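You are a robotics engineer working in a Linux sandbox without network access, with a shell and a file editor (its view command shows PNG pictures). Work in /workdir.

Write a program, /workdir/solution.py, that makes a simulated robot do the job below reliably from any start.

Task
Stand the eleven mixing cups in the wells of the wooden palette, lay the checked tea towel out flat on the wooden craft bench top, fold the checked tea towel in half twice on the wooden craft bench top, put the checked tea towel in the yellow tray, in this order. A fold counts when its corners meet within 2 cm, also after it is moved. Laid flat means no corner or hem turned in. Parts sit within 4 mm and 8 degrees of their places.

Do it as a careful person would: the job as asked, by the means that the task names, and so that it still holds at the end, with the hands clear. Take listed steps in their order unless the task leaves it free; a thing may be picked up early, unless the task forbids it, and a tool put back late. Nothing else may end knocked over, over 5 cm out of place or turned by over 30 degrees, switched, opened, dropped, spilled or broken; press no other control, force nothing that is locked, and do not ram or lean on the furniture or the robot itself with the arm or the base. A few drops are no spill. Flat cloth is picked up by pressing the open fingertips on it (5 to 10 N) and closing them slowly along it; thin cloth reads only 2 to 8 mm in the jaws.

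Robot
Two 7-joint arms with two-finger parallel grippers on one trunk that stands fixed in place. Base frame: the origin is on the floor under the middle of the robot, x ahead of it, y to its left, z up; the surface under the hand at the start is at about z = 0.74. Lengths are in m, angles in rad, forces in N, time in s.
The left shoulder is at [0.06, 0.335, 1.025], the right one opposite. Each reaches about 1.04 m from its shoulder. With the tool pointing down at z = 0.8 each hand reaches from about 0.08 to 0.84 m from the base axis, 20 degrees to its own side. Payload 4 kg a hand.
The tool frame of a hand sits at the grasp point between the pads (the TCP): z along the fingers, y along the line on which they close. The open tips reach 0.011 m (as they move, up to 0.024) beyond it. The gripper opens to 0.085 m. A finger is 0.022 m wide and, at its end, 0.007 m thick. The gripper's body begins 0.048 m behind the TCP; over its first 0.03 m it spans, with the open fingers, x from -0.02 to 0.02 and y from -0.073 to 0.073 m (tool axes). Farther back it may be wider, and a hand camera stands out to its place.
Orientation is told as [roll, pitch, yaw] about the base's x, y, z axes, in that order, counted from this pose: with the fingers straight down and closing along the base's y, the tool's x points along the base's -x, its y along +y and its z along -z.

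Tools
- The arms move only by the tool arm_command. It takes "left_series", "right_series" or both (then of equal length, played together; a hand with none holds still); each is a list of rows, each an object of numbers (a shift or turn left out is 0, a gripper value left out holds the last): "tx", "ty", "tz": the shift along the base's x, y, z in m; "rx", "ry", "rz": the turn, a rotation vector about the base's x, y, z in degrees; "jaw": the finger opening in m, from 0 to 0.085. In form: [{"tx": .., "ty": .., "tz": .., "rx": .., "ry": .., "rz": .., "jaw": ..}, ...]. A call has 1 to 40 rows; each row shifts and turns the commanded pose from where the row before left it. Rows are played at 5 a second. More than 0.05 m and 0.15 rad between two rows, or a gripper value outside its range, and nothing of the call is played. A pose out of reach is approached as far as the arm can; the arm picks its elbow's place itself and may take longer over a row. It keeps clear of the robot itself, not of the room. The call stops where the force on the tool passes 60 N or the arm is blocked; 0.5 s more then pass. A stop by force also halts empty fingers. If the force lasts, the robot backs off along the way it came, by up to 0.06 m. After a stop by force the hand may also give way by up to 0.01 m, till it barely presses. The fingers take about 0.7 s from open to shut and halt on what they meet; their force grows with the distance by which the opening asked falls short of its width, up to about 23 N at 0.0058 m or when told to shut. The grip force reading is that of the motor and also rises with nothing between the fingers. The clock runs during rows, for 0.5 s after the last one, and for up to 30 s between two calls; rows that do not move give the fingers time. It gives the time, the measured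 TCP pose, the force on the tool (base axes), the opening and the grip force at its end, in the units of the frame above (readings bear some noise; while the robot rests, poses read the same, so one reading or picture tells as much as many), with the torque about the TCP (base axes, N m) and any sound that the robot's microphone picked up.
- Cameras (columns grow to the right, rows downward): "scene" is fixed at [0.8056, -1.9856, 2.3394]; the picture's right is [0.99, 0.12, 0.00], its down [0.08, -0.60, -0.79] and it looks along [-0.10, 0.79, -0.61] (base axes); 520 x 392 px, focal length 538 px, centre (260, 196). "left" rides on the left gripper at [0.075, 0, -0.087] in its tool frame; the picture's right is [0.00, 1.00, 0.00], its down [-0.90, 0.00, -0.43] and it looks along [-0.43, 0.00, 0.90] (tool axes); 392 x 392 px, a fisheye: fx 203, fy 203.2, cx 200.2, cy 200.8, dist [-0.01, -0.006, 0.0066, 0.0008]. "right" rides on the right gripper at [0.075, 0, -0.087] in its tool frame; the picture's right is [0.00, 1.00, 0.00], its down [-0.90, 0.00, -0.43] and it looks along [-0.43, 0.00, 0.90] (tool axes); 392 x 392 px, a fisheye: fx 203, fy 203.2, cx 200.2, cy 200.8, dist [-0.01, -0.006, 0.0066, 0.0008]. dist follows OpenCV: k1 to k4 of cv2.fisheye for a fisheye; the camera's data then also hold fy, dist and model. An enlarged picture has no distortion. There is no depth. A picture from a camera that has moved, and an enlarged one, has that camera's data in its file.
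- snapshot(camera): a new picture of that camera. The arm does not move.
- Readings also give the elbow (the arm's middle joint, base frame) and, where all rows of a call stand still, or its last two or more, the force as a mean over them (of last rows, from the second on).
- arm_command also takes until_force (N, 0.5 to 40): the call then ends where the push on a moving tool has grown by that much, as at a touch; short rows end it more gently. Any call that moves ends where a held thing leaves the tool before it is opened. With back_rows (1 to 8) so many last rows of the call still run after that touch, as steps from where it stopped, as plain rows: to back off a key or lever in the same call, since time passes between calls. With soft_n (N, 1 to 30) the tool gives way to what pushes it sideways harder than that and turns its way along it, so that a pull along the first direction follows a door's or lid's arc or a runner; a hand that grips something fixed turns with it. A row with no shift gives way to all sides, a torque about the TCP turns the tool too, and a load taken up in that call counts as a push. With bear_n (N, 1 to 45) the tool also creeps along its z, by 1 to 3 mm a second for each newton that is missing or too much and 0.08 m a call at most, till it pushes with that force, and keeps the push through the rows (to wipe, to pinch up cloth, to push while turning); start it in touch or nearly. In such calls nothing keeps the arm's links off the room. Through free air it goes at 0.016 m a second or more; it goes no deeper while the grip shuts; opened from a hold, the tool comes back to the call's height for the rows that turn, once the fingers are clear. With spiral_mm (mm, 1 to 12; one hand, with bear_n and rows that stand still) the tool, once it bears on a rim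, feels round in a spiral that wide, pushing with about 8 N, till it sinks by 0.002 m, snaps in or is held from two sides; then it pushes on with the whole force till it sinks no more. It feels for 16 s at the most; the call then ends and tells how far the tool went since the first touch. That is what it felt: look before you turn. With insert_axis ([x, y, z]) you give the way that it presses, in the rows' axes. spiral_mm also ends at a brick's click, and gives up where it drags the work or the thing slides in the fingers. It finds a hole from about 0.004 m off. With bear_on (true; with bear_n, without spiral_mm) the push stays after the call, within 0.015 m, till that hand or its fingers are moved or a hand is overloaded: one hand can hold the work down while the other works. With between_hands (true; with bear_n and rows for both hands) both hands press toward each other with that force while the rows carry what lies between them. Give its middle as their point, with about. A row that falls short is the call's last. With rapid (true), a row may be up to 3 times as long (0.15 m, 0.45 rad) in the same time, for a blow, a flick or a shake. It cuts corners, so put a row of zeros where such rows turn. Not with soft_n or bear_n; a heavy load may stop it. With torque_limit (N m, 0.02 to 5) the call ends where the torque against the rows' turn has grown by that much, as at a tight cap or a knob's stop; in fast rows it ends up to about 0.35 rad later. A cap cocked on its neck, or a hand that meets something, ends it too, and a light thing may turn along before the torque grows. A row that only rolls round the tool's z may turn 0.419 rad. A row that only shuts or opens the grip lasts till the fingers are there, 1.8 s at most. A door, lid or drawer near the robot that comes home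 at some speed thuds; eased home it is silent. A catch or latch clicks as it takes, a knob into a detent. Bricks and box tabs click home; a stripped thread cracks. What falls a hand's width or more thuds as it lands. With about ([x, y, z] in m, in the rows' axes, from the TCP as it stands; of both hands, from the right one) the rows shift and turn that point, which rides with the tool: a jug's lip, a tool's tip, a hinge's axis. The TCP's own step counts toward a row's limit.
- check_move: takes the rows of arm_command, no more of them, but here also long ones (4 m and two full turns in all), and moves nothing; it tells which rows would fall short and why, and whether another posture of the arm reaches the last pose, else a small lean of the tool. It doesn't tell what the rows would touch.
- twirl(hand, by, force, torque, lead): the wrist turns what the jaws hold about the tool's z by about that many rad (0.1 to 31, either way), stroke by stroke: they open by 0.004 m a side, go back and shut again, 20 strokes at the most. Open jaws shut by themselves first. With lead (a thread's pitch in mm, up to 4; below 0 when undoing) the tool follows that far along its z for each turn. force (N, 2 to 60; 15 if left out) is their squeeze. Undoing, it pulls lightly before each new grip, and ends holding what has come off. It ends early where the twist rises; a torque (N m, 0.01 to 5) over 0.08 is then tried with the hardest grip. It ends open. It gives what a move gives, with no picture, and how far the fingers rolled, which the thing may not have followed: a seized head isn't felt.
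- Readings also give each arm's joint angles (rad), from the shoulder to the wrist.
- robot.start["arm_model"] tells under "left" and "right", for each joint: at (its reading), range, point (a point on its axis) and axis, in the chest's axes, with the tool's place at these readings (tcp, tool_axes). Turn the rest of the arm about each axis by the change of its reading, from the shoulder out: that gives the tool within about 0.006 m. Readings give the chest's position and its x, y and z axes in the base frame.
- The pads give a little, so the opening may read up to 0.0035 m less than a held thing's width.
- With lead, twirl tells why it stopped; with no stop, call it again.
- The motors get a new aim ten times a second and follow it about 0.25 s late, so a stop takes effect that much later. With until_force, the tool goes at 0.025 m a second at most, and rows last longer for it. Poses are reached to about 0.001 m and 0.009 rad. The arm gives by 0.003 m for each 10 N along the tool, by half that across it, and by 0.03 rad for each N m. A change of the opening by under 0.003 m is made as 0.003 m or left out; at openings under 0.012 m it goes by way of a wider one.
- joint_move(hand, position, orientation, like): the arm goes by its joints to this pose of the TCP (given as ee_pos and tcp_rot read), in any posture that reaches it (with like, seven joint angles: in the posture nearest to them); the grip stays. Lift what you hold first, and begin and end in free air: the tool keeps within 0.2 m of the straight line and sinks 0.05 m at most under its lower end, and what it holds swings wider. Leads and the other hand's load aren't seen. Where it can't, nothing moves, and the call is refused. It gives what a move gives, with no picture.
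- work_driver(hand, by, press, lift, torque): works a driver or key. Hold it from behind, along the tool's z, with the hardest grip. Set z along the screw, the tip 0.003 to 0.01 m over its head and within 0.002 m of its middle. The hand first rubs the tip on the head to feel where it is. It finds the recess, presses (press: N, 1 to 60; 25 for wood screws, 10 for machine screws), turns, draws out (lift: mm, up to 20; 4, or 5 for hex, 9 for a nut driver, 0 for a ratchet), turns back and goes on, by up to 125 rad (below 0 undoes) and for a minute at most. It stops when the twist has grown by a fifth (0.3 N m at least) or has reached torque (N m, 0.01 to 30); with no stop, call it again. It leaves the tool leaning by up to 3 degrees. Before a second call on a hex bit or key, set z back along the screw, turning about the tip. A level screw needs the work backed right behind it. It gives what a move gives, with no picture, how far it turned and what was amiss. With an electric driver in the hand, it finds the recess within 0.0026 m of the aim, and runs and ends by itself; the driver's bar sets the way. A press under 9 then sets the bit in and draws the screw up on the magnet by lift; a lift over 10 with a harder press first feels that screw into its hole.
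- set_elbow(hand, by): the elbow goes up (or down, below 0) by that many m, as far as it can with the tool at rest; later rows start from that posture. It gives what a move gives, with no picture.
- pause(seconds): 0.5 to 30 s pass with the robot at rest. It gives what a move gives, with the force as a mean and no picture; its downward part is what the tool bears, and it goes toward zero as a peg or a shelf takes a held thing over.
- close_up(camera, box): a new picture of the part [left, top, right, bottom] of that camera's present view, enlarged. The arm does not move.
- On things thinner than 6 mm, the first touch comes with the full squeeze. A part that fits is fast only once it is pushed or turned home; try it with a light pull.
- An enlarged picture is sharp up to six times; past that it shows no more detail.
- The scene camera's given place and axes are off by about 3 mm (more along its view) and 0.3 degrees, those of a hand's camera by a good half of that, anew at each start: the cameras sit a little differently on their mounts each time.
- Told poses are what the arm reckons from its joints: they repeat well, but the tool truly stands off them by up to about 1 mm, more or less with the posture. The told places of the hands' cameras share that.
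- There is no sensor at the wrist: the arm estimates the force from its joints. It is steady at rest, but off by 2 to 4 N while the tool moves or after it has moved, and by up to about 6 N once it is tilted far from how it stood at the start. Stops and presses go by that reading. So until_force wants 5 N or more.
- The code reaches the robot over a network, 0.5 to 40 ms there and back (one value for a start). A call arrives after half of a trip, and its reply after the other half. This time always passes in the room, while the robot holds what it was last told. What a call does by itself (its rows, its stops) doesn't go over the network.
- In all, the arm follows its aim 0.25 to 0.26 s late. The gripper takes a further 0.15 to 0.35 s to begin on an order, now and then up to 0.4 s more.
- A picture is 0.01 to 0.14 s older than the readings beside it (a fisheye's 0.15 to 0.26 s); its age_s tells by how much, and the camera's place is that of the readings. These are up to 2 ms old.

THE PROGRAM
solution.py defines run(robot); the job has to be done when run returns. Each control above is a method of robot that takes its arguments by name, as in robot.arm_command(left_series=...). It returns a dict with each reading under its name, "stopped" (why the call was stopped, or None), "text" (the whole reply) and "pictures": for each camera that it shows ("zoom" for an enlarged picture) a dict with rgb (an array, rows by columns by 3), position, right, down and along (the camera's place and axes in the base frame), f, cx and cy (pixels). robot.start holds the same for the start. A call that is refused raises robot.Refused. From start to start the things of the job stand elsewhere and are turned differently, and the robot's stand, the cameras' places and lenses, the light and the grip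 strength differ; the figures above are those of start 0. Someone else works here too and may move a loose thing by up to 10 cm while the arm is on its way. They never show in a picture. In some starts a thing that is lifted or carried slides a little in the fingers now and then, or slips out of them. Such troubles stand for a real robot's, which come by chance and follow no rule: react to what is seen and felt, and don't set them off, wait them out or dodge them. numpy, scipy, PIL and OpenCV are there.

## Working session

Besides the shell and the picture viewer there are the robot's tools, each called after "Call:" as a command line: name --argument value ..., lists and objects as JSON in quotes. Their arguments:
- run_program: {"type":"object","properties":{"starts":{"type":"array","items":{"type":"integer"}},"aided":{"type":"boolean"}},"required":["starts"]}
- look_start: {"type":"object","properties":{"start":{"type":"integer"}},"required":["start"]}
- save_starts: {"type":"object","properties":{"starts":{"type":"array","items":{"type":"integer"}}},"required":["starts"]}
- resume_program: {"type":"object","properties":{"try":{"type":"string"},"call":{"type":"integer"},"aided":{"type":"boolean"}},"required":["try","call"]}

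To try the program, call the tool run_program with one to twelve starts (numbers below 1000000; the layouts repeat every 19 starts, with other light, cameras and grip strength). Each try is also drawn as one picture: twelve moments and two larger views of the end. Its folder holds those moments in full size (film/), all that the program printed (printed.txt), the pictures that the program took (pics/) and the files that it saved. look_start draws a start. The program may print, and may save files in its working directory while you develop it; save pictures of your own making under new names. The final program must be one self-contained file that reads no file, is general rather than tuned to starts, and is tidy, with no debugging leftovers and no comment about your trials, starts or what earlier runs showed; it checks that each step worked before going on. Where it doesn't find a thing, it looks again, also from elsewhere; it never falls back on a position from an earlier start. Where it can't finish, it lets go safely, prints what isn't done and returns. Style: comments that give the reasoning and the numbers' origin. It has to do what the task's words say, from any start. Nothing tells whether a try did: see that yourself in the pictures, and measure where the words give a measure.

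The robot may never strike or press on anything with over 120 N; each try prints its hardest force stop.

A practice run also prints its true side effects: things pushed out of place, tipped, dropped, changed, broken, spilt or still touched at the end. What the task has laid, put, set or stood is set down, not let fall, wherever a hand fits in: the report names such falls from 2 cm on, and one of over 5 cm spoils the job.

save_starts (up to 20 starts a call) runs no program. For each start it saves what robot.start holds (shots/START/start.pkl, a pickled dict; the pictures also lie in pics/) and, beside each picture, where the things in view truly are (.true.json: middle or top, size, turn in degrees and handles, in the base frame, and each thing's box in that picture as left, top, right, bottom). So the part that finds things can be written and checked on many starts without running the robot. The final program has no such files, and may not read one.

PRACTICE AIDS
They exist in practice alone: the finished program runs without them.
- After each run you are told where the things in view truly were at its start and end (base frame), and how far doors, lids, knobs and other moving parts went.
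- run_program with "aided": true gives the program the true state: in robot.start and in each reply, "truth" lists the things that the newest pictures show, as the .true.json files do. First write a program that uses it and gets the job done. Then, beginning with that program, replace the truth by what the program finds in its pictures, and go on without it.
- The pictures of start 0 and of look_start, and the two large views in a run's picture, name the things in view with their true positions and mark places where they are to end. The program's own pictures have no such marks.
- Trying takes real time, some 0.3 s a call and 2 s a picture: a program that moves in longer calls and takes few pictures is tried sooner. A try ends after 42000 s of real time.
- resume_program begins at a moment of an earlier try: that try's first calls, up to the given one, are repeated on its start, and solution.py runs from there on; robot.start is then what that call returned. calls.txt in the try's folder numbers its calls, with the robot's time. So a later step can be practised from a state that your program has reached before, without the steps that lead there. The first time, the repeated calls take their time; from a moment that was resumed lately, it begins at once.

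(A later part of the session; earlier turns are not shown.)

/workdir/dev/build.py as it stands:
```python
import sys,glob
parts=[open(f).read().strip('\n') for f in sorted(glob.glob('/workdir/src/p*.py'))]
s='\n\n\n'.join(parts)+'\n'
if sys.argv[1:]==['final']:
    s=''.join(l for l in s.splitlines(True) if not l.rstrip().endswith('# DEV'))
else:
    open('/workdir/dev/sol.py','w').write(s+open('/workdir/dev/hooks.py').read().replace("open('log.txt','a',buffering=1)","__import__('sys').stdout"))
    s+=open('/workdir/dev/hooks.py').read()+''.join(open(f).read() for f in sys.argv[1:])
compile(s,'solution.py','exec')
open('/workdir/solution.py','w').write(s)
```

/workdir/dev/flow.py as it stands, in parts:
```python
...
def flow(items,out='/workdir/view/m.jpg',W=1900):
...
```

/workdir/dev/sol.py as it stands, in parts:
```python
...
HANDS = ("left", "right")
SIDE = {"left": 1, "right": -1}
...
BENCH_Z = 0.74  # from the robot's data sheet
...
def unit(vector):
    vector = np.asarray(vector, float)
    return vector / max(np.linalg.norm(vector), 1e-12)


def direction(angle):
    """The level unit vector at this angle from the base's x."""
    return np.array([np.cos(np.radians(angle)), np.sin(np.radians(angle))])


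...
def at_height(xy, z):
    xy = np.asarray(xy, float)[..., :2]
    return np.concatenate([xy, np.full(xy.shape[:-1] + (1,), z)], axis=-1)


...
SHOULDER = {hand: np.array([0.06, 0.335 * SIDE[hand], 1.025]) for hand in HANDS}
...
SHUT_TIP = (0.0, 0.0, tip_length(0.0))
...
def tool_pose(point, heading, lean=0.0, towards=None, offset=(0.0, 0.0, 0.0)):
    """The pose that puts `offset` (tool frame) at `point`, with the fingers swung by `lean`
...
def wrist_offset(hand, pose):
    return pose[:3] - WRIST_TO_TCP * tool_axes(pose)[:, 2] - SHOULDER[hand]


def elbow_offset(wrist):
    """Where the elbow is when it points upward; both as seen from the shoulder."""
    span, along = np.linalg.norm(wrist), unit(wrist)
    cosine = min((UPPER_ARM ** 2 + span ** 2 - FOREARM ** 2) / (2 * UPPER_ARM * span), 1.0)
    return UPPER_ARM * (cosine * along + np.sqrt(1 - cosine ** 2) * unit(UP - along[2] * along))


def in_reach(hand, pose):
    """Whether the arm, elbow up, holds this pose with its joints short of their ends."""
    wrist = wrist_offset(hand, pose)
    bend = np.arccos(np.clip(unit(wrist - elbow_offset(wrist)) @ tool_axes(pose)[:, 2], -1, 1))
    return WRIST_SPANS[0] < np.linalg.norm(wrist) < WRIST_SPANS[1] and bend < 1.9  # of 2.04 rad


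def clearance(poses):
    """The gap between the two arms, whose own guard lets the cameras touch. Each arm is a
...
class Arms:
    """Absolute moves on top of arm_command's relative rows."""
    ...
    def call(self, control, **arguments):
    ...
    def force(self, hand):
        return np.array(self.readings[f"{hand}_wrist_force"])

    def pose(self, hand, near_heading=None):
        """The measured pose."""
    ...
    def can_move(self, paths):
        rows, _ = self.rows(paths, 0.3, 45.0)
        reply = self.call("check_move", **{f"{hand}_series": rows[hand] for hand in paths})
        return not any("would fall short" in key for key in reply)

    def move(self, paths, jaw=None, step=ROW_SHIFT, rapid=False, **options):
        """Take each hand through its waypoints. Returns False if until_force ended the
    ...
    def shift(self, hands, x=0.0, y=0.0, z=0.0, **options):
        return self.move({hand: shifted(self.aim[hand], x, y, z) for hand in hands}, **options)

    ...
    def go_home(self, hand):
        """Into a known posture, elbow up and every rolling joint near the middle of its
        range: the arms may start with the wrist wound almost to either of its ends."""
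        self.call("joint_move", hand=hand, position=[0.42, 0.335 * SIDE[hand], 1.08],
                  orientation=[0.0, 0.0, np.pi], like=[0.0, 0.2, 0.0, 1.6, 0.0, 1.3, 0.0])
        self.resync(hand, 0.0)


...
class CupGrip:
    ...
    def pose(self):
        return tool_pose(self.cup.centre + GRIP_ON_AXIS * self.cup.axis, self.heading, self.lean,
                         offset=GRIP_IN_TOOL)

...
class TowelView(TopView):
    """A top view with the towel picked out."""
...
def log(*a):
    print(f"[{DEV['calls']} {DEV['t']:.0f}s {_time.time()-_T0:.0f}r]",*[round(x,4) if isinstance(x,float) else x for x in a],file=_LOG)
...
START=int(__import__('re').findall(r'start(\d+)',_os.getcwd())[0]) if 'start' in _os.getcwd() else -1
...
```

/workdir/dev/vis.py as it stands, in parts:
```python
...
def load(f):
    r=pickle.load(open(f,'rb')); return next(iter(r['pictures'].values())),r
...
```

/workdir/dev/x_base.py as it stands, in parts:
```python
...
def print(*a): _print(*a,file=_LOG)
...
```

View /workdir/view/m.jpg

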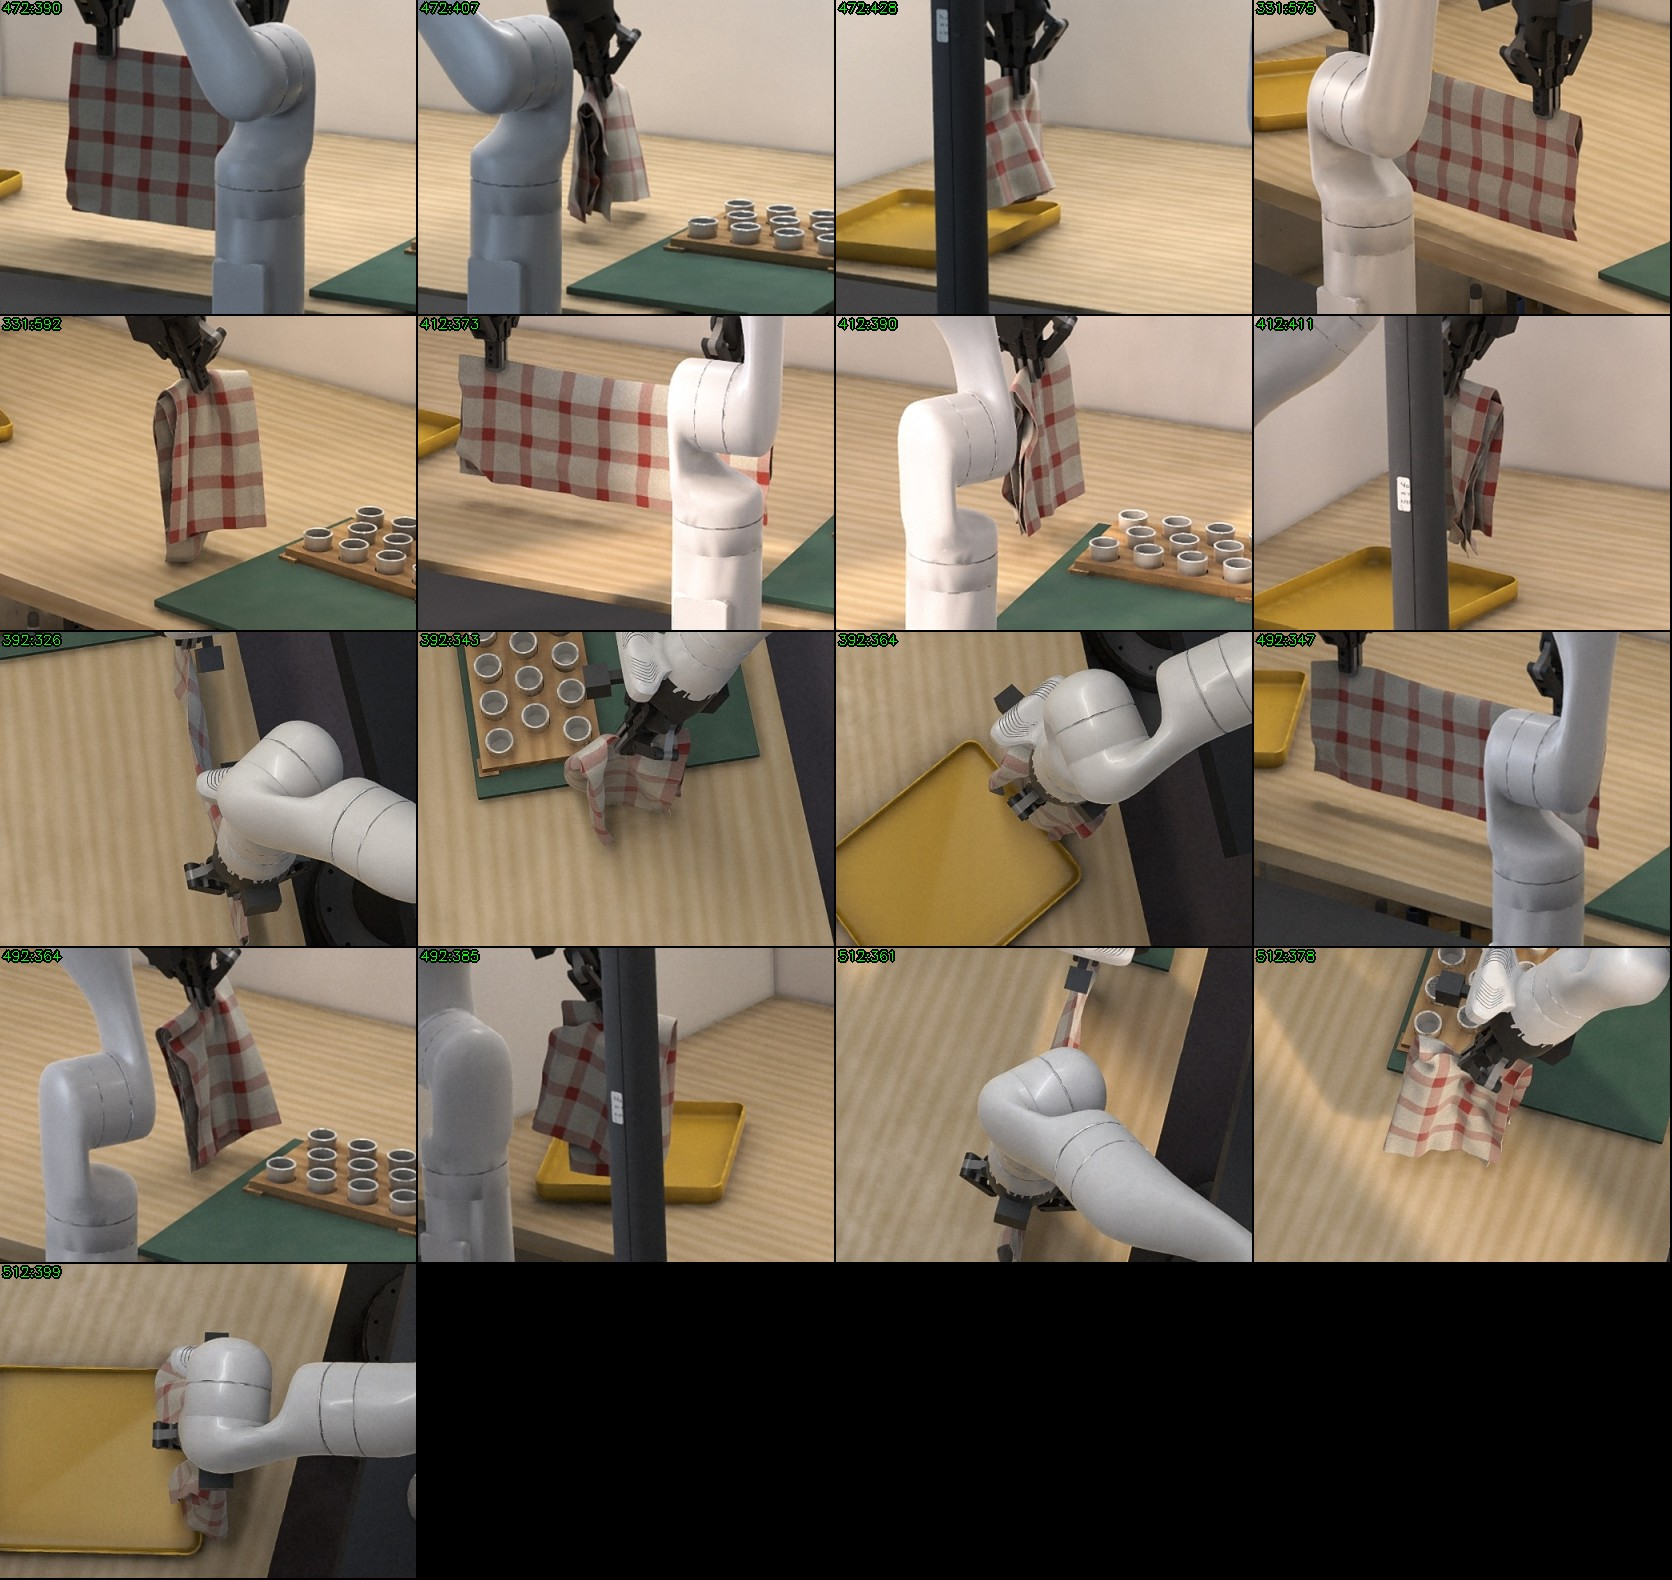

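```bash
cd /workdir
python3 - <<'E'
import json,glob
f=glob.glob('shots/0/pics/*scene*.true.json')[0]
d=json.load(open(f)); print(d.keys())
for k,v in d.items():
    if isinstance(v,list):
        for t in v:
            if 'bench' in t['name'] or 'tray' in t['name']: print(t)
E
for s in 311 331 372 452 472; do echo "== $s"; grep -B4 -m1 "upper arm" runs/016_start$s/log.txt | sed 's/array//g' | cut -c1-170; done; head -c 600 runs/016_start452/calls.txt; echo; cat dev/kin.py | head -60
```

```text
dict_keys(['time_s', 'things'])
{'name': 'wooden craft bench top', 'top': [0.745, -0.005, 0.74], 'size': [1.39, 0.79], 'yaw': -90.0}
{'name': 'towel tray', 'top': [0.608, 0.261, 0.744], 'size': [0.214, 0.264], 'yaw': -85.0}
== 311
[544 739s 4319r] pinched [('left', ([ 0.751, -0.043]), 0.006, ([-0.5, -1.1, 10. ]), 0.7699)]
[545 740s 4333r]   lifted [0.0048]
[546 747s 4422r]   TRUE hang [[0.751, -0.139, 1.231], [0.785, -0.155, 1.017], [0.741, -0.174, 1.258], [0.747, -0.164, 1.248]] 0.11 1.292
[550 756s 4497r] TROUBLE the towel is not in sight
[555 769s 4588r]   !! arm_command stopped in row 9 (left hand): the arm was blocked (upper arm on something outside); the commanded pose is now 
== 331
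[240 268s 928r] yellow tray Rectangle(centre=([0.6098, 0.0801]), angle=-29.577838897705078, size=(0.26464306640625, 0.21482417297363282))
[244 272s 938r] yellow tray Rectangle(centre=([0.61  , 0.0799]), angle=-29.560352325439453, size=(0.26488470458984376, 0.2147587432861328))
[247 275s 947r] follow tray [-0.002  -0.0008  0.0179]
[256 287s 987r] yellow tray Rectangle(centre=([0.6109, 0.3278]), angle=-29.427459716796875, size=(0.2652129211425781, 0.21536618041992187))
[257 289s 993r]   !! arm_command stopped in row 5 (left hand): the arm was blocked (upper arm on something outside); the commanded pose is now 
== 372
[270 319s 1109r] yellow tray Rectangle(centre=([0.5108, 0.1195]), angle=28.11323356628418, size=(0.26658096313476565, 0.21748396301269532))
[274 322s 1119r] yellow tray Rectangle(centre=([0.5109, 0.119 ]), angle=28.07248306274414, size=(0.26629412841796873, 0.21688233947753907))
[277 325s 1127r] follow tray [-0.0021 -0.0002  0.3313]
[286 337s 1164r] yellow tray Rectangle(centre=([0.5102, 0.328 ]), angle=27.89724349975586, size=(0.26770974731445313, 0.21748983764648439))
[287 339s 1171r]   !! arm_command stopped in row 5 (left hand): the arm was blocked (upper arm on something outside); the commanded pose is now 
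== 452
[274 322s 1078r] yellow tray Rectangle(centre=([0.5854, 0.1596]), angle=3.8460299968719482, size=(0.2695428466796875, 0.2187080078125))
[278 325s 1088r] yellow tray Rectangle(centre=([0.5856, 0.1602]), angle=3.945185899734497, size=(0.26987619018554687, 0.2182746124267578))
[281 328s 1096r] follow tray [-0.0003  0.0005  0.0036]
[290 339s 1130r] yellow tray Rectangle(centre=([0.5856, 0.2862]), angle=4.159631252288818, size=(0.26958804321289065, 0.21891273498535158))
[291 341s 1137r]   !! arm_command stopped in row 5 (left hand): the arm was blocked (upper arm on something outside); the commanded pose is now 
== 472
[351 448s 2455r] pinched [('left', ([0.6661, 0.0617]), 0.0024, ([0.5, 1.4, 8. ]), 0.7659), ('right', ([0.4049, 0.0613]), 0.0024, ([1.3, 3.8, 9.3]), 0.7656)]
[352 449s 2467r]   lifted [0.0024, 0.0024]
[353 453s 2535r]   VARIANT lay 2
[354 458s 2602r]   TRUE laid [[0.666, 0.126, 0.741], [0.348, 0.1, 0.741], [0.331, -0.17, 0.741], [0.666, -0.161, 0.741]] 0.85 0.772
[357 465s 2635r]   !! arm_command stopped in row 9 (left hand): the arm was blocked (upper arm on something outside); the commanded pose is now 
1 8.3 s joint_move
2 9.5 s pause
3 9.5 s snapshot
4 17.3 s joint_move
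5 18.5 s pause
6 18.5 s snapshot
7 19.3 s arm_command
8 20.0 s arm_command
9 21.2 s pause
10 21.2 s snapshot
11 22.3 s arm_command
12 23.5 s pause
13 23.5 s snapshot
14 25.4 s arm_command
15 26.6 s pause
16 26.6 s snapshot
17 26.7 s close_up
18 26.7 s close_up
19 26.7 s close_up
20 26.7 s close_up
21 29.9 s arm_command
22 31.1 s pause
23 31.1 s snapshot
24 31.2 s close_up
25 31.2 s close_up
26 31.2 s close_up
27 31.2 s close_up
28 34.0 s arm_command
29 35.2 s pause
30 35.2 s snapshot
31 37.3 s arm_command
32 38.5 s pause
33 
import pickle,numpy as np,json
from scipy.spatial.transform import Rotation as Rot
from scipy.optimize import least_squares
D=pickle.load(open('/workdir/shots/0/start.pkl','rb')); AM=D['arm_model']; CH=np.array(D['chest position'])
def fk(h,q,pts=False):
    m=AM[h]; R=np.eye(3); t=np.zeros(3); P=[]
    for a,p,d in zip(np.array(m['axis']),np.array(m['point']),np.array(q)-m['at']):
        P.append(R@p+t+CH)
        r=Rot.from_rotvec(a*d).as_matrix(); t=t+R@(p-r@p); R=R@r
    o=(R@m['tcp']+t+CH,R@np.array(m['tool_axes']).T)
    return o+(np.array(P),) if pts else o
def Rh(head,tilt=0,toward=0):
    a=np.radians(toward)
    return (Rot.from_rotvec([tilt*np.sin(a),-tilt*np.cos(a),0],degrees=True)*Rot.from_euler('z',head,degrees=True)).as_matrix()@np.diag([1.,-1,-1])
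def ik(h,p,R,like):
    rg=np.array(AM[h]['range'])
    def f(q):
        a,b=fk(h,q); return np.r_[a-p,0.3*Rot.from_matrix(b@R.T).as_rotvec(),0.002*(q-like)]
    s=least_squares(f,like,bounds=(rg[:,0],rg[:,1])); return s.x,np.linalg.norm(s.fun[:6])
def layout(s):
    T={}
    for c in('scene','left','right'):
        for t in json.load(open(f'/workdir/shots/{s}/pics/000_{c}.true.json'))['things']: T[t['name']]=t
    return T
if __name__=='__main__':
    import cv2
    from mont import mont
    for h,s in(('left',1),('right',-1)):
        for p in([0.42,0.3*s,1.0],[0.45,0.335*s,1.0],[0.5,0,1.25],[0.4,0,1.25],[0.2,0.33*s,0.78],[0.22,0.0,0.78]):
            q,e=ik(h,p,Rh(0),np.array([0,0.3,0,1.6,0,1.2,0])); print(h,p,q.round(2),round(e,4))
    print(fk('right',[0]*7,True))
    ims=[]
    for s in range(19):
        T=layout(s); im=np.zeros((300,420,3),np.uint8)
        def px(p): return (int(210-p[1]*280-30),int(300-(p[0]-0.1)*280))
        def rect(c,sz,yaw,col):
            a=np.radians(yaw); R=np.array([[np.cos(a),-np.sin(a)],[np.sin(a),np.cos(a)]])
            C=np.array([c[:2]+R@(np.array(sz[:2])*k/2) for k in([1,1],[1,-1],[-1,-1],[-1,1])])
            cv2.fillPoly(im,[np.array([px(p) for p in C])],col); return C
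        b=np.array(T['cup board']['centre'])
        rect(b+[0.185,0.325,0],[1.39,0.79],-90,(120,170,200)); B=rect(b,[0.27,0.35],-90,(60,100,40)); Y=rect(np.array(T['towel tray']['top']),[0.22,0.27],T['towel tray']['yaw'],(0,200,240))
        for k,c in enumerate(T['checked tea towel']['own_corners']): cv2.circle(im,px(c),3,(0,0,255),-1)
        for sg in(1,-1): cv2.circle(im,px([0.06,0.335*sg]),int(0.735*280),(255,0,0),1)
        ims.append(im); print(s,'edge',round(b[0]-0.21,3),'gap',B[:,1].max().round(3),Y[:,1].min().round(3),(Y[:,1].min()-B[:,1].max()).round(3))
    mont(ims,'/workdir/view/m.jpg',5,240,list(range(19)))
```

```bash
cd /workdir && cat dev/corners.py; python3 dev/corners.py 016_start472:3 016_start412:1 016_start331:3 016_start432:3 016_start512:3; for s in 472 412 331 432 512; do echo "== $s"; sed -n '/CUPS/,/FLAT/p' runs/016_start$s/log.txt | grep -E "== |VARIANT|TROUBLE" | grep -v "upper arm" | sed -e 's/ [0-9]*s [0-9]*r//' -e 's/VARIANT//' | cut -c1-70 | tr '\n' ' '; echo; done
```

```text
# dev/corners.py RUNDIR:k[:first] ... -> one row of close views of true corner k through the looks
import sys; sys.path.insert(0,'/workdir/dev')
from sol import *
import pickle,glob
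rows=[]
for a in sys.argv[1:]:
    r,k,*n=a.split(':'); row=[]
    for f in sorted(glob.glob(f'/workdir/runs/{r}/d*_towel.pkl'))[int(n[0]) if n else 2:][:9]:
        d=pickle.load(open(f,'rb')); t=[t for t in d['truth'] if 'tea' in t['name']][0]; c=np.array(t['own_corners'][int(k)])
        P=[dict(p,cast=p.get('cast',(0,0))) for p in d['pictures']]
        v=TopView(P,c[:2]-0.06,c[:2]+0.06,0.742,0.00075); im=v.rgb[:160,:160,::-1].copy(); cv2.circle(im,(80,80),3,(255,0,0),1)
        cv2.putText(im,glob.glob(f.replace('/d0','/v0')[:-4]+'*')[0].split('_')[-1][:-4]+f' z{c[2]:.3f}',(2,12),0,0.45,(0,255,0),1); row.append(im)
    rows.append(np.hstack(row+[row[0]*0]*(9-len(row))))
cv2.imwrite('/workdir/view/m.jpg',np.vstack(rows))
== 472
[284] == unravel [306]    lay 0 [317] == by hem 0.268 -1 [(0.04, 0.049), (0.055, 0.0)] [323]    lay 2 [334] == smooth 7.0 [0.0785 0.    ] [348] == by hem 0.257 -1 [(0.04, 0.049), (0.04, 0.049)] [353]    lay 2 [372] == smooth 6.0 [ 0.0855 -0.0397] 
== 412
[247] == unravel [269]    lay 3 [281] == by hem 0.333 -1 [(0.055, 0.0), (0.04, 0.049)] [287]    lay 3 [299] == smooth 6.0 [0.1518 0.0418] [312] == by hem 0.325 -1 [(0.055, 0.0), (0.04, 0.049)] [318]    lay 2 [329] == smooth 8.0 [ 0.0969 -0.021 ] [342] == smooth 8.0 [ 0.06   -0.0006] [355] == smooth 8.0 [-0.0612 -0.0029] 
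== 331
[268] == unravel [278] == unravel [300]    lay 0 [311] == by hem 0.32 -1 [(0.055, 0.0), (0.04, 0.049)] [317]    lay 2 [328] == smooth 7.5 [0.155 0.   ] [342] == smooth 7.5 [0.06 0.  ] [355] == by hem 0.356 1 [(0.04, 0.049), (0.04, 0.049)] [360]    lay 3 [372] == smooth 8.0 [-0.083   0.0002] [387] == smooth 7.5 [0.06 0.  ] [400] == by hem 0.356 -1 [(0.04, 0.049), (0.04, 0.049)] [405]    lay 2 [416] == smooth 7.5 [0.0837 0.    ] [431] == smooth 7.5 [0.06 0.  ] [444] == smooth 8.0 [-0.058  -0.0077] [457] == by hem 0.354 -1 [(0.04, 0.049), (0.04, 0.049)] [462]    lay 3 [474] == smooth 7.5 [0.0824 0.    ] [489] == smooth 7.5 [0.06 0.  ] [502] == smooth 8.0 [-0.0662 -0.0076] [515] == by hem 0.352 -1 [(0.04, 0.049), (0.04, 0.049)] [520]    lay 0 [531] == smooth 7.5 [0.064 0.   ] [544] == smooth 7.5 [0.06 0.  ] [557] == smooth 8.0 [-0.0566 -0.0049] 
== 432
[285] == unravel [307]    lay 3 [319] == by hem 0.328 -1 [(0.055, 0.0), (0.04, 0.049)] [325]    lay 2 [336] == smooth 7.5 [0.0959 0.    ] [349] == smooth 8.0 [-0.06   -0.0175] [362] == smooth 7.5 [0.0581 0.    ] [375] == by hem 0.356 -1 [(0.04, 0.049), (0.04, 0.049)] [380]    lay 0 [391] == smooth 7.5 [0.06 0.  ] [404] == by hem 0.334 1 [(0.04, 0.049), (0.04, 0.049)] [409]    lay 2 [420] == smooth 8.0 [-0.0816  0.001 ] [433] == smooth 8.0 [-0.06    0.0001] [446] == by hem 0.358 -1 [(0.04, 0.049), (0.04, 0.049)] [451]    lay 3 [463] == smooth 7.5 [0.0849 0.    ] [476] == smooth 8.0 [-0.06   -0.0074] [489] == by hem 0.357 -1 [(0.04, 0.049), (0.04, 0.049)] [494]    lay 0 [505] == smooth 7.5 [0.0602 0.    ] [518] == by hem 0.335 1 [(0.04, 0.049), (0.04, 0.049)] [523]    lay 3 [535] == smooth 8.0 [-0.0831  0.0013] 
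== 512
[261] == unravel [283]    lay 2 [293] == unravel [315]    lay 0 [326] == by hem 0.301 -1 [(0.04, 0.049), (0.04, 0.049)] [331]    lay 3 [343] == smooth 8.0 [ 0.1072 -0.0155] 
```

View /workdir/view/m.jpg

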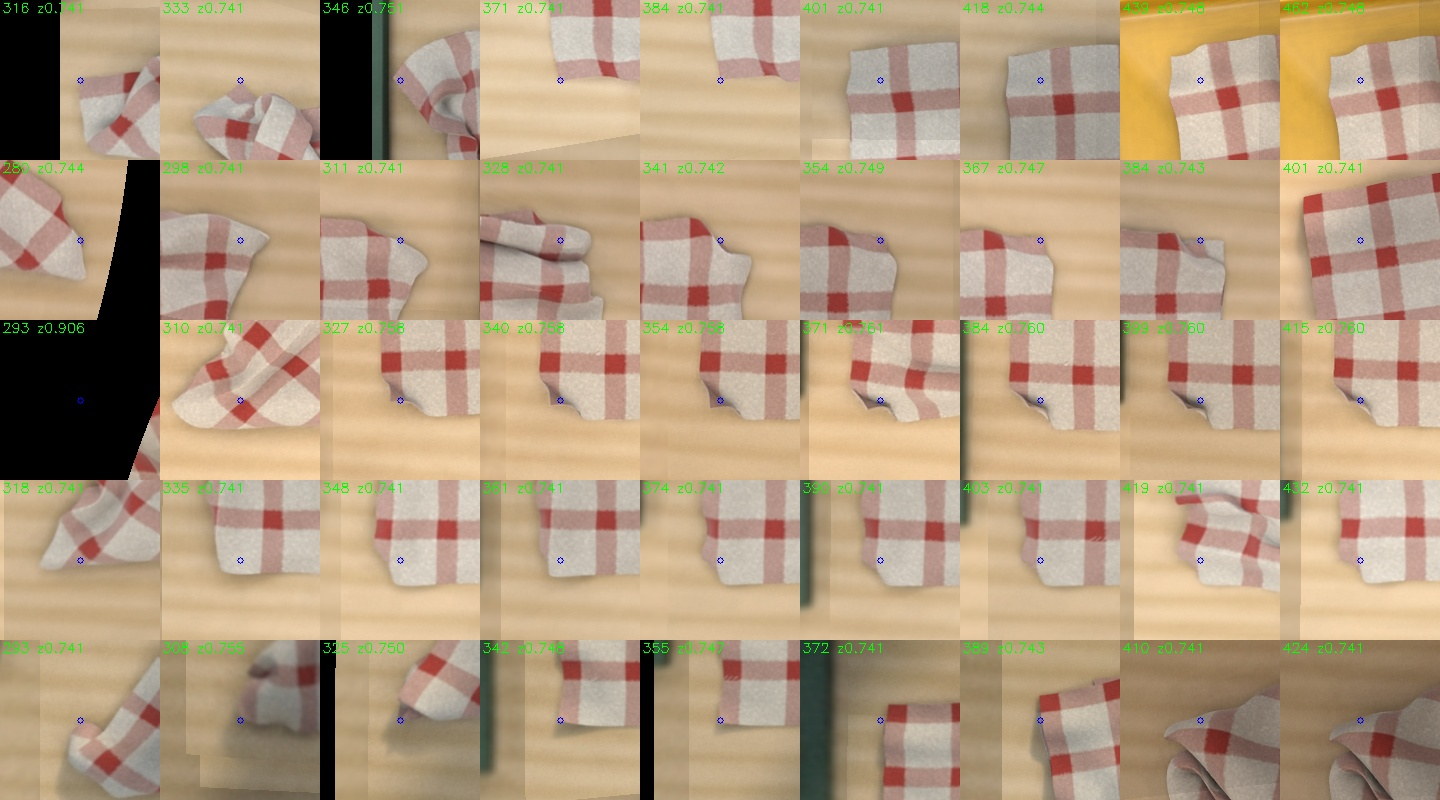

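```bash
cd /workdir && cat > dev/creases.py <<'E'
# which true corners were pinched how near, and the best misfit they showed late in the spreading
import re,sys,glob,numpy as np
from numpy import array
for d in sorted(sum((glob.glob(f'/workdir/runs/{r}_start*') for r in sys.argv[1:]),[])):
    C=None; P=[[] for _ in range(4)]; M=[[] for _ in range(4)]; mode=''; look=None
    for l in open(d+'/log.txt'):
        b=l.split('] ',1)[-1].strip()
        if b.startswith('FLAT') or b.startswith('== fold'): break
        if b.startswith('== '): mode=b
        if b.startswith('look '): look=eval(b[5:b.index(' hems')])
        if b.startswith('TRUE'):
            C=array(eval(b[b.index('[['):b.index(']]')+2])); sh=float(b.split(']]')[1].split()[0])
            if look is not None and sh>0.95:
                for k in range(4):
                    m=min([x[2] for x in look if np.linalg.norm(C[k,:2]-x[0])<0.03],default=0.5); M[k].append((m,C[k,2]))
            look=None
        if b.startswith('pinched') and C is not None:
            for i,g in enumerate(eval(b[8:])):
                D=np.linalg.norm(C[:,:2]-g[1],axis=1)+(C[:,2]>0.79)
                kind='u' if 'unravel' in mode else ('h' if '[' in mode and eval(mode[mode.index('['):])[i][1] else 't')
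                for k in np.flatnonzero(D<0.075): P[k].append(f'{kind}{D[k]*1000:.0f}')
    print(d.split('/')[-1][:3],d.split('start')[-1].ljust(4),' | '.join((('%.2f z%2d '%(M[k][-1][0],round((M[k][-1][1]-0.741)*1000)) if M[k] else '  -      ')+' '.join(P[k][:5])).ljust(28) for k in range(4)))
E
python3 dev/creases.py 012 016; python3 dev/corners.py 016_start472:3:0 016_start412:1:0 016_start331:3:0 016_start432:3:0
```

```text
012 101  0.10 z 0 u42 h18             | 0.18 z 0 h20 h15             | 0.50 z 0 u47 h64 h20 h19     | 0.50 z 0 h16 h18            
012 123  0.20 z 1 h26 h27 h38         | 0.24 z 0 u30 h58 h18 h3      | 0.05 z 0 h32                 | 0.09 z 7 u26 h30            
012 144  0.22 z 0 h23 h20             | 0.21 z 0 u42 u19 t26         | 0.06 z 0 u74                 | 0.19 z 1 u26 u46 h21        
012 165    -      h32 h25 u38         |   -      u40 h35             |   -      u39                 |   -      u27 h31            
012 185  0.08 z 0 h33                 | 0.16 z 0 u40 h53             | 0.07 z 0                     | 0.09 z10 u15                
012 205    -      h22 h24 h32         |   -      u41 t27 h42 h49     |   -                          |   -      u12                
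012 21   0.10 z 0 h22 h36             | 0.13 z10 u30 h43 h15         | 0.08 z 0 h24                 | 0.20 z 0 u19 h30            
012 225  0.14 z 9 h23                 | 0.14 z 6 u33 t25             | 0.06 z 0                     | 0.09 z 0 u18                
012 245    -                          |   -      u41 u41 h22         |   -      h22                 |   -      u18                
012 39   0.18 z 0 h26 h41             | 0.14 z 0 u7 t13              | 0.05 z 0                     | 0.13 z 9 u17 h32            
012 61     -      u43 h35             |   -      u39 h35 h25         |   -      u43 t34 h34         |   -      u28 h28            
012 81   0.12 z 1 h29                 | 0.09 z 0 u39 t36             | 0.10 z 3 h32                 | 0.16 z 4 u43 h32            
016 311  0.11 z 0 h33                 | 0.07 z 0 u41 t42             | 0.10 z 0 h33                 | 0.11 z 3 u25 h31            
016 331  0.11 z 0 h35 h32 h33 h34     | 0.16 z 0 u24 t36 h34 h34 h35 | 0.06 z 0 h32                 | 0.38 z18 u19 h18            
016 346  0.10 z 3 h32                 | 0.11 z 0 u40 h31             | 0.06 z 0                     | 0.07 z 5 u31                
016 372  0.12 z 0 u60 h33 h33         | 0.50 z 0 u37 u42 t24         | 0.16 z 1 u29 u19 t51 t39     | 0.08 z 0 u31 u44 h31 h31    
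016 392  0.10 z 0 h34                 | 0.12 z 4 u41 h44             | 0.05 z 0                     | 0.07 z 5 u25                
016 412  0.12 z 0 h33 h34             | 0.19 z 6 u12 t26 t30         | 0.06 z 0                     | 0.09 z 0 u26                
016 432  0.12 z 0 h33 h31 h31 h32     | 0.07 z 0 u41 t36 h32 h33 h32 | 0.09 z 0 h35 h33             | 0.35 z 0 u15 h28 h29        
016 452    -      u41 u43 u36         |   -      u67                 |   -      u26 u39             |   -      u65                
016 472  0.07 z 0                     | 0.12 z 0 u41 h33             | 0.10 z 0 h33 h31             | 0.20 z 0 u20 t43            
016 492  0.13 z 0 h34                 | 0.16 z 1 u42 t42             | 0.05 z 0                     | 0.10 z 9 u20                
016 512  0.10 z 0 h34                 | 0.10 z 2 u38 u41 h62         | 0.08 z 0                     | 0.11 z 6 u34 u43            
016 513  0.13 z 0 h32                 | 0.10 z 1 u32 t36             | 0.08 z 0 u53 h33             | 0.13 z 0 u13 h30            
```

View /workdir/view/m.jpg

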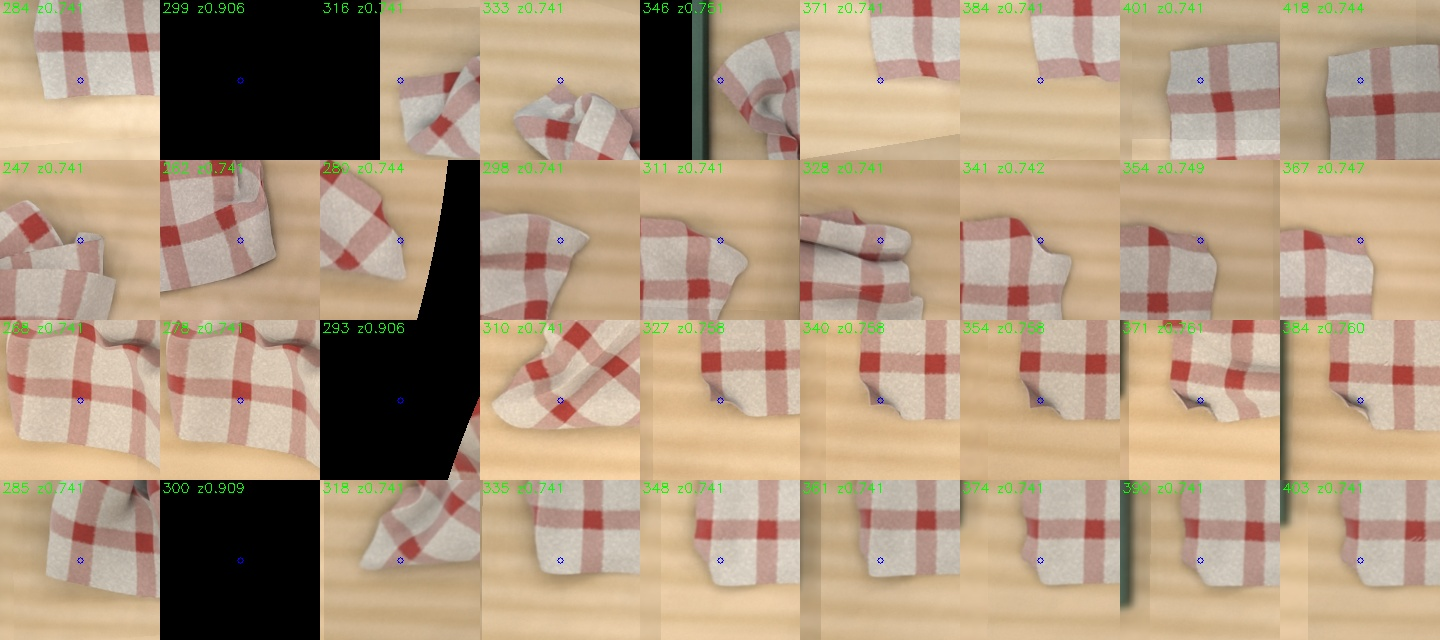

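```bash
cd /workdir
cat > dev/t_deep.py <<'E'
import sys; sys.path.insert(0,'/workdir/dev')
from sol import *
import pickle,glob
from flow import flow
R=[]; ims=[]
for d in sorted(glob.glob('/workdir/runs/01[26]_start*')):
    f=sorted(glob.glob(d+'/d*_towel.pkl'))[0]; D=pickle.load(open(f,'rb')); t=[t for t in D['truth'] if 'tea' in t['name']][0]; C=np.array(t['own_corners'])
    v=TowelView([dict(p,cast=p.get('cast',(0,0))) for p in D['pictures']],D['low'],D['high'],D['edge_x'])
    k=max(v.corners,key=lambda c:np.linalg.norm(c.point-v.centre)-0.15*c.misfit)
    R.append([[np.linalg.norm(C[:,:2]-(k.point+i*u),axis=1).min()*1000 for i in (0.04,0.07,0.08,0.09,0.1,0.11,0.12)] for u in (k.inward,unit(v.centre-k.point))])
    im=v.rgb[...,::-1].copy(); px=lambda p: tuple(np.round((p[:2]-v.low)[::-1]*1000).astype(int))
    for i,c in enumerate(C): cv2.putText(im,str(i),px(c+[0.006,-0.006,0]),0,0.6,(255,0,0),2)
    cv2.line(im,px(k.point),px(k.point+0.09*unit(v.centre-k.point)),(0,200,0),2); ims.append(cv2.resize(im,None,fx=0.6,fy=0.6))
R=np.array(R); print(np.percentile(R,[0,10,50],axis=0).round().transpose(1,0,2)); flow(ims[6:],W=1300)
E
python3 dev/t_deep.py
```

```text
[[[11. 24. 32. 41. 51. 43. 34.]
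  [14. 28. 37. 46. 52. 55. 47.]
  [22. 49. 58. 67. 67. 62. 59.]]

 [[ 9. 21. 30. 40. 49. 44. 35.]
  [12. 29. 38. 47. 53. 58. 54.]
  [20. 46. 56. 64. 72. 67. 63.]]]
(536, 1205, 3)
```

View /workdir/view/m.jpg

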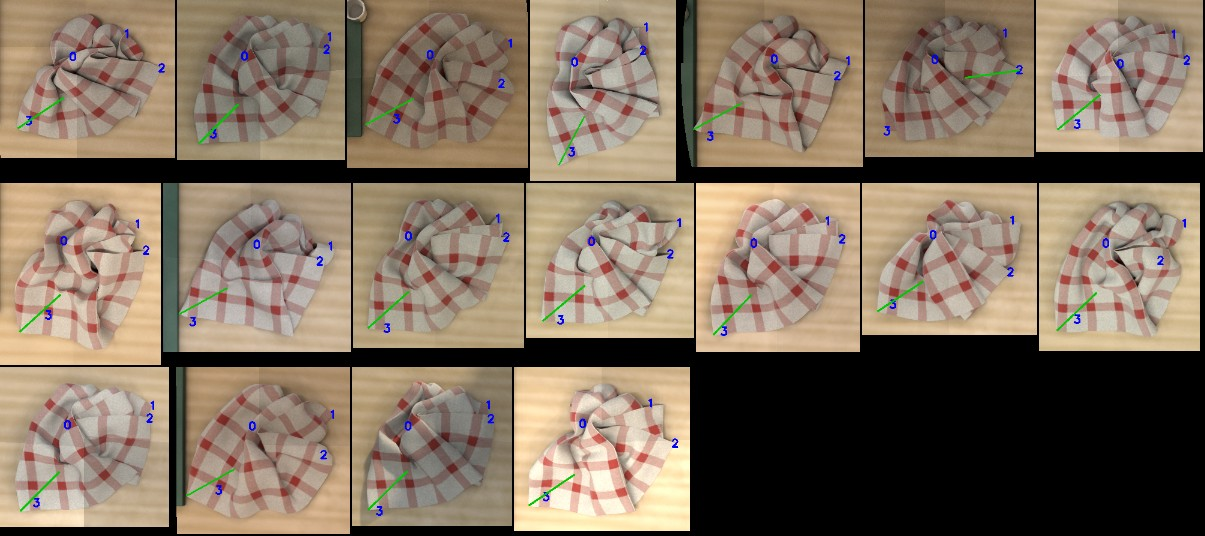

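```bash
cd /workdir && cat > dev/z1.py <<'E'

def state(arms,tag):
    r=arms.readings
    log(tag,*[f"{h[0]} elbow {np.round(r[h+'_elbow'],2)} nominal {(SHOULDER[h]+elbow_offset(wrist_offset(h,arms.pose(h)))).round(2)} q {np.round(r[h+'_joint angles'],1)} F {np.linalg.norm(arms.force(h)):.0f}" for h in state.hands])
def pair(c,b,s,lean,z):
    return {h:tool_pose(at_height(c+SIDE[h]*s/2*direction(b),BENCH_Z+z),b-90-90*SIDE[h],lean,offset=SHUT_TIP) for h in HANDS}
def run(robot):
    arms=Arms(robot); mode=(START//19)%4
    for h in HANDS[::-1]: arms.go_home(h)
    if mode==0:
        state.hands=['left']; state(arms,'home')
        for p in ([0.42,0.335,1.05],[0.55,0.3,1.03],[0.45,0.1,0.9]):
            arms.go_home('left')
            for hd in (0,-45,-90,-90,-135,-90,0,0,45,90,135,0):
                arms.move({'left':tool_pose(p,hd)}); state(arms,f'{p} {hd}')
                if arms.readings['left_elbow'][1]>0.55: break
        arms.go_home('left'); arms.move({'left':tool_pose([0.45,0.3,1.03],-90)}); state(arms,'before')
        r=arms.call('set_elbow',hand='left',by=0.2); log(r['text'][:300]); state(arms,'raised')
        arms.shift(['left'],x=0.05); state(arms,'shifted'); arms.shift(['left'],x=-0.05); state(arms,'shifted')
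        log(arms.call('check_move',left_series=[{'rz':-40}])['text'][:500])
        return
    state.hands=HANDS
    c=np.array([(0.47,-0.1),(0.5,0.05),(0.55,0.18)][mode-1])
    for b in (90,45,0,90,135,180):
        try:
            arms.move(pair(c,b,0.24,20,0.12),jaw=0.085)
        except Trouble as t: log('cannot',b,t); continue
        for s,lean in((0.14,25),(0.14,20),(0.10,35),(0.10,30),(0.085,30)):
            P=pair(c,b,s,lean,0.1); ok=arms.can_move(P)
            log(b,s,lean,'check',ok,[in_reach(h,P[h]) for h in HANDS],clearance(P))
            if ok and clearance(P)>0.004 and all(in_reach(h,P[h]) for h in HANDS):
                try: arms.move(P,step=0.01); state(arms,'    at')
                except Trouble as t: log('   stop',t)
        try: arms.move(pair(c,b,0.24,20,0.12))
        except Trouble as t: log('cannot',b,t)
E
python3 dev/build.py dev/z1.py
```

```text
(no output)
```

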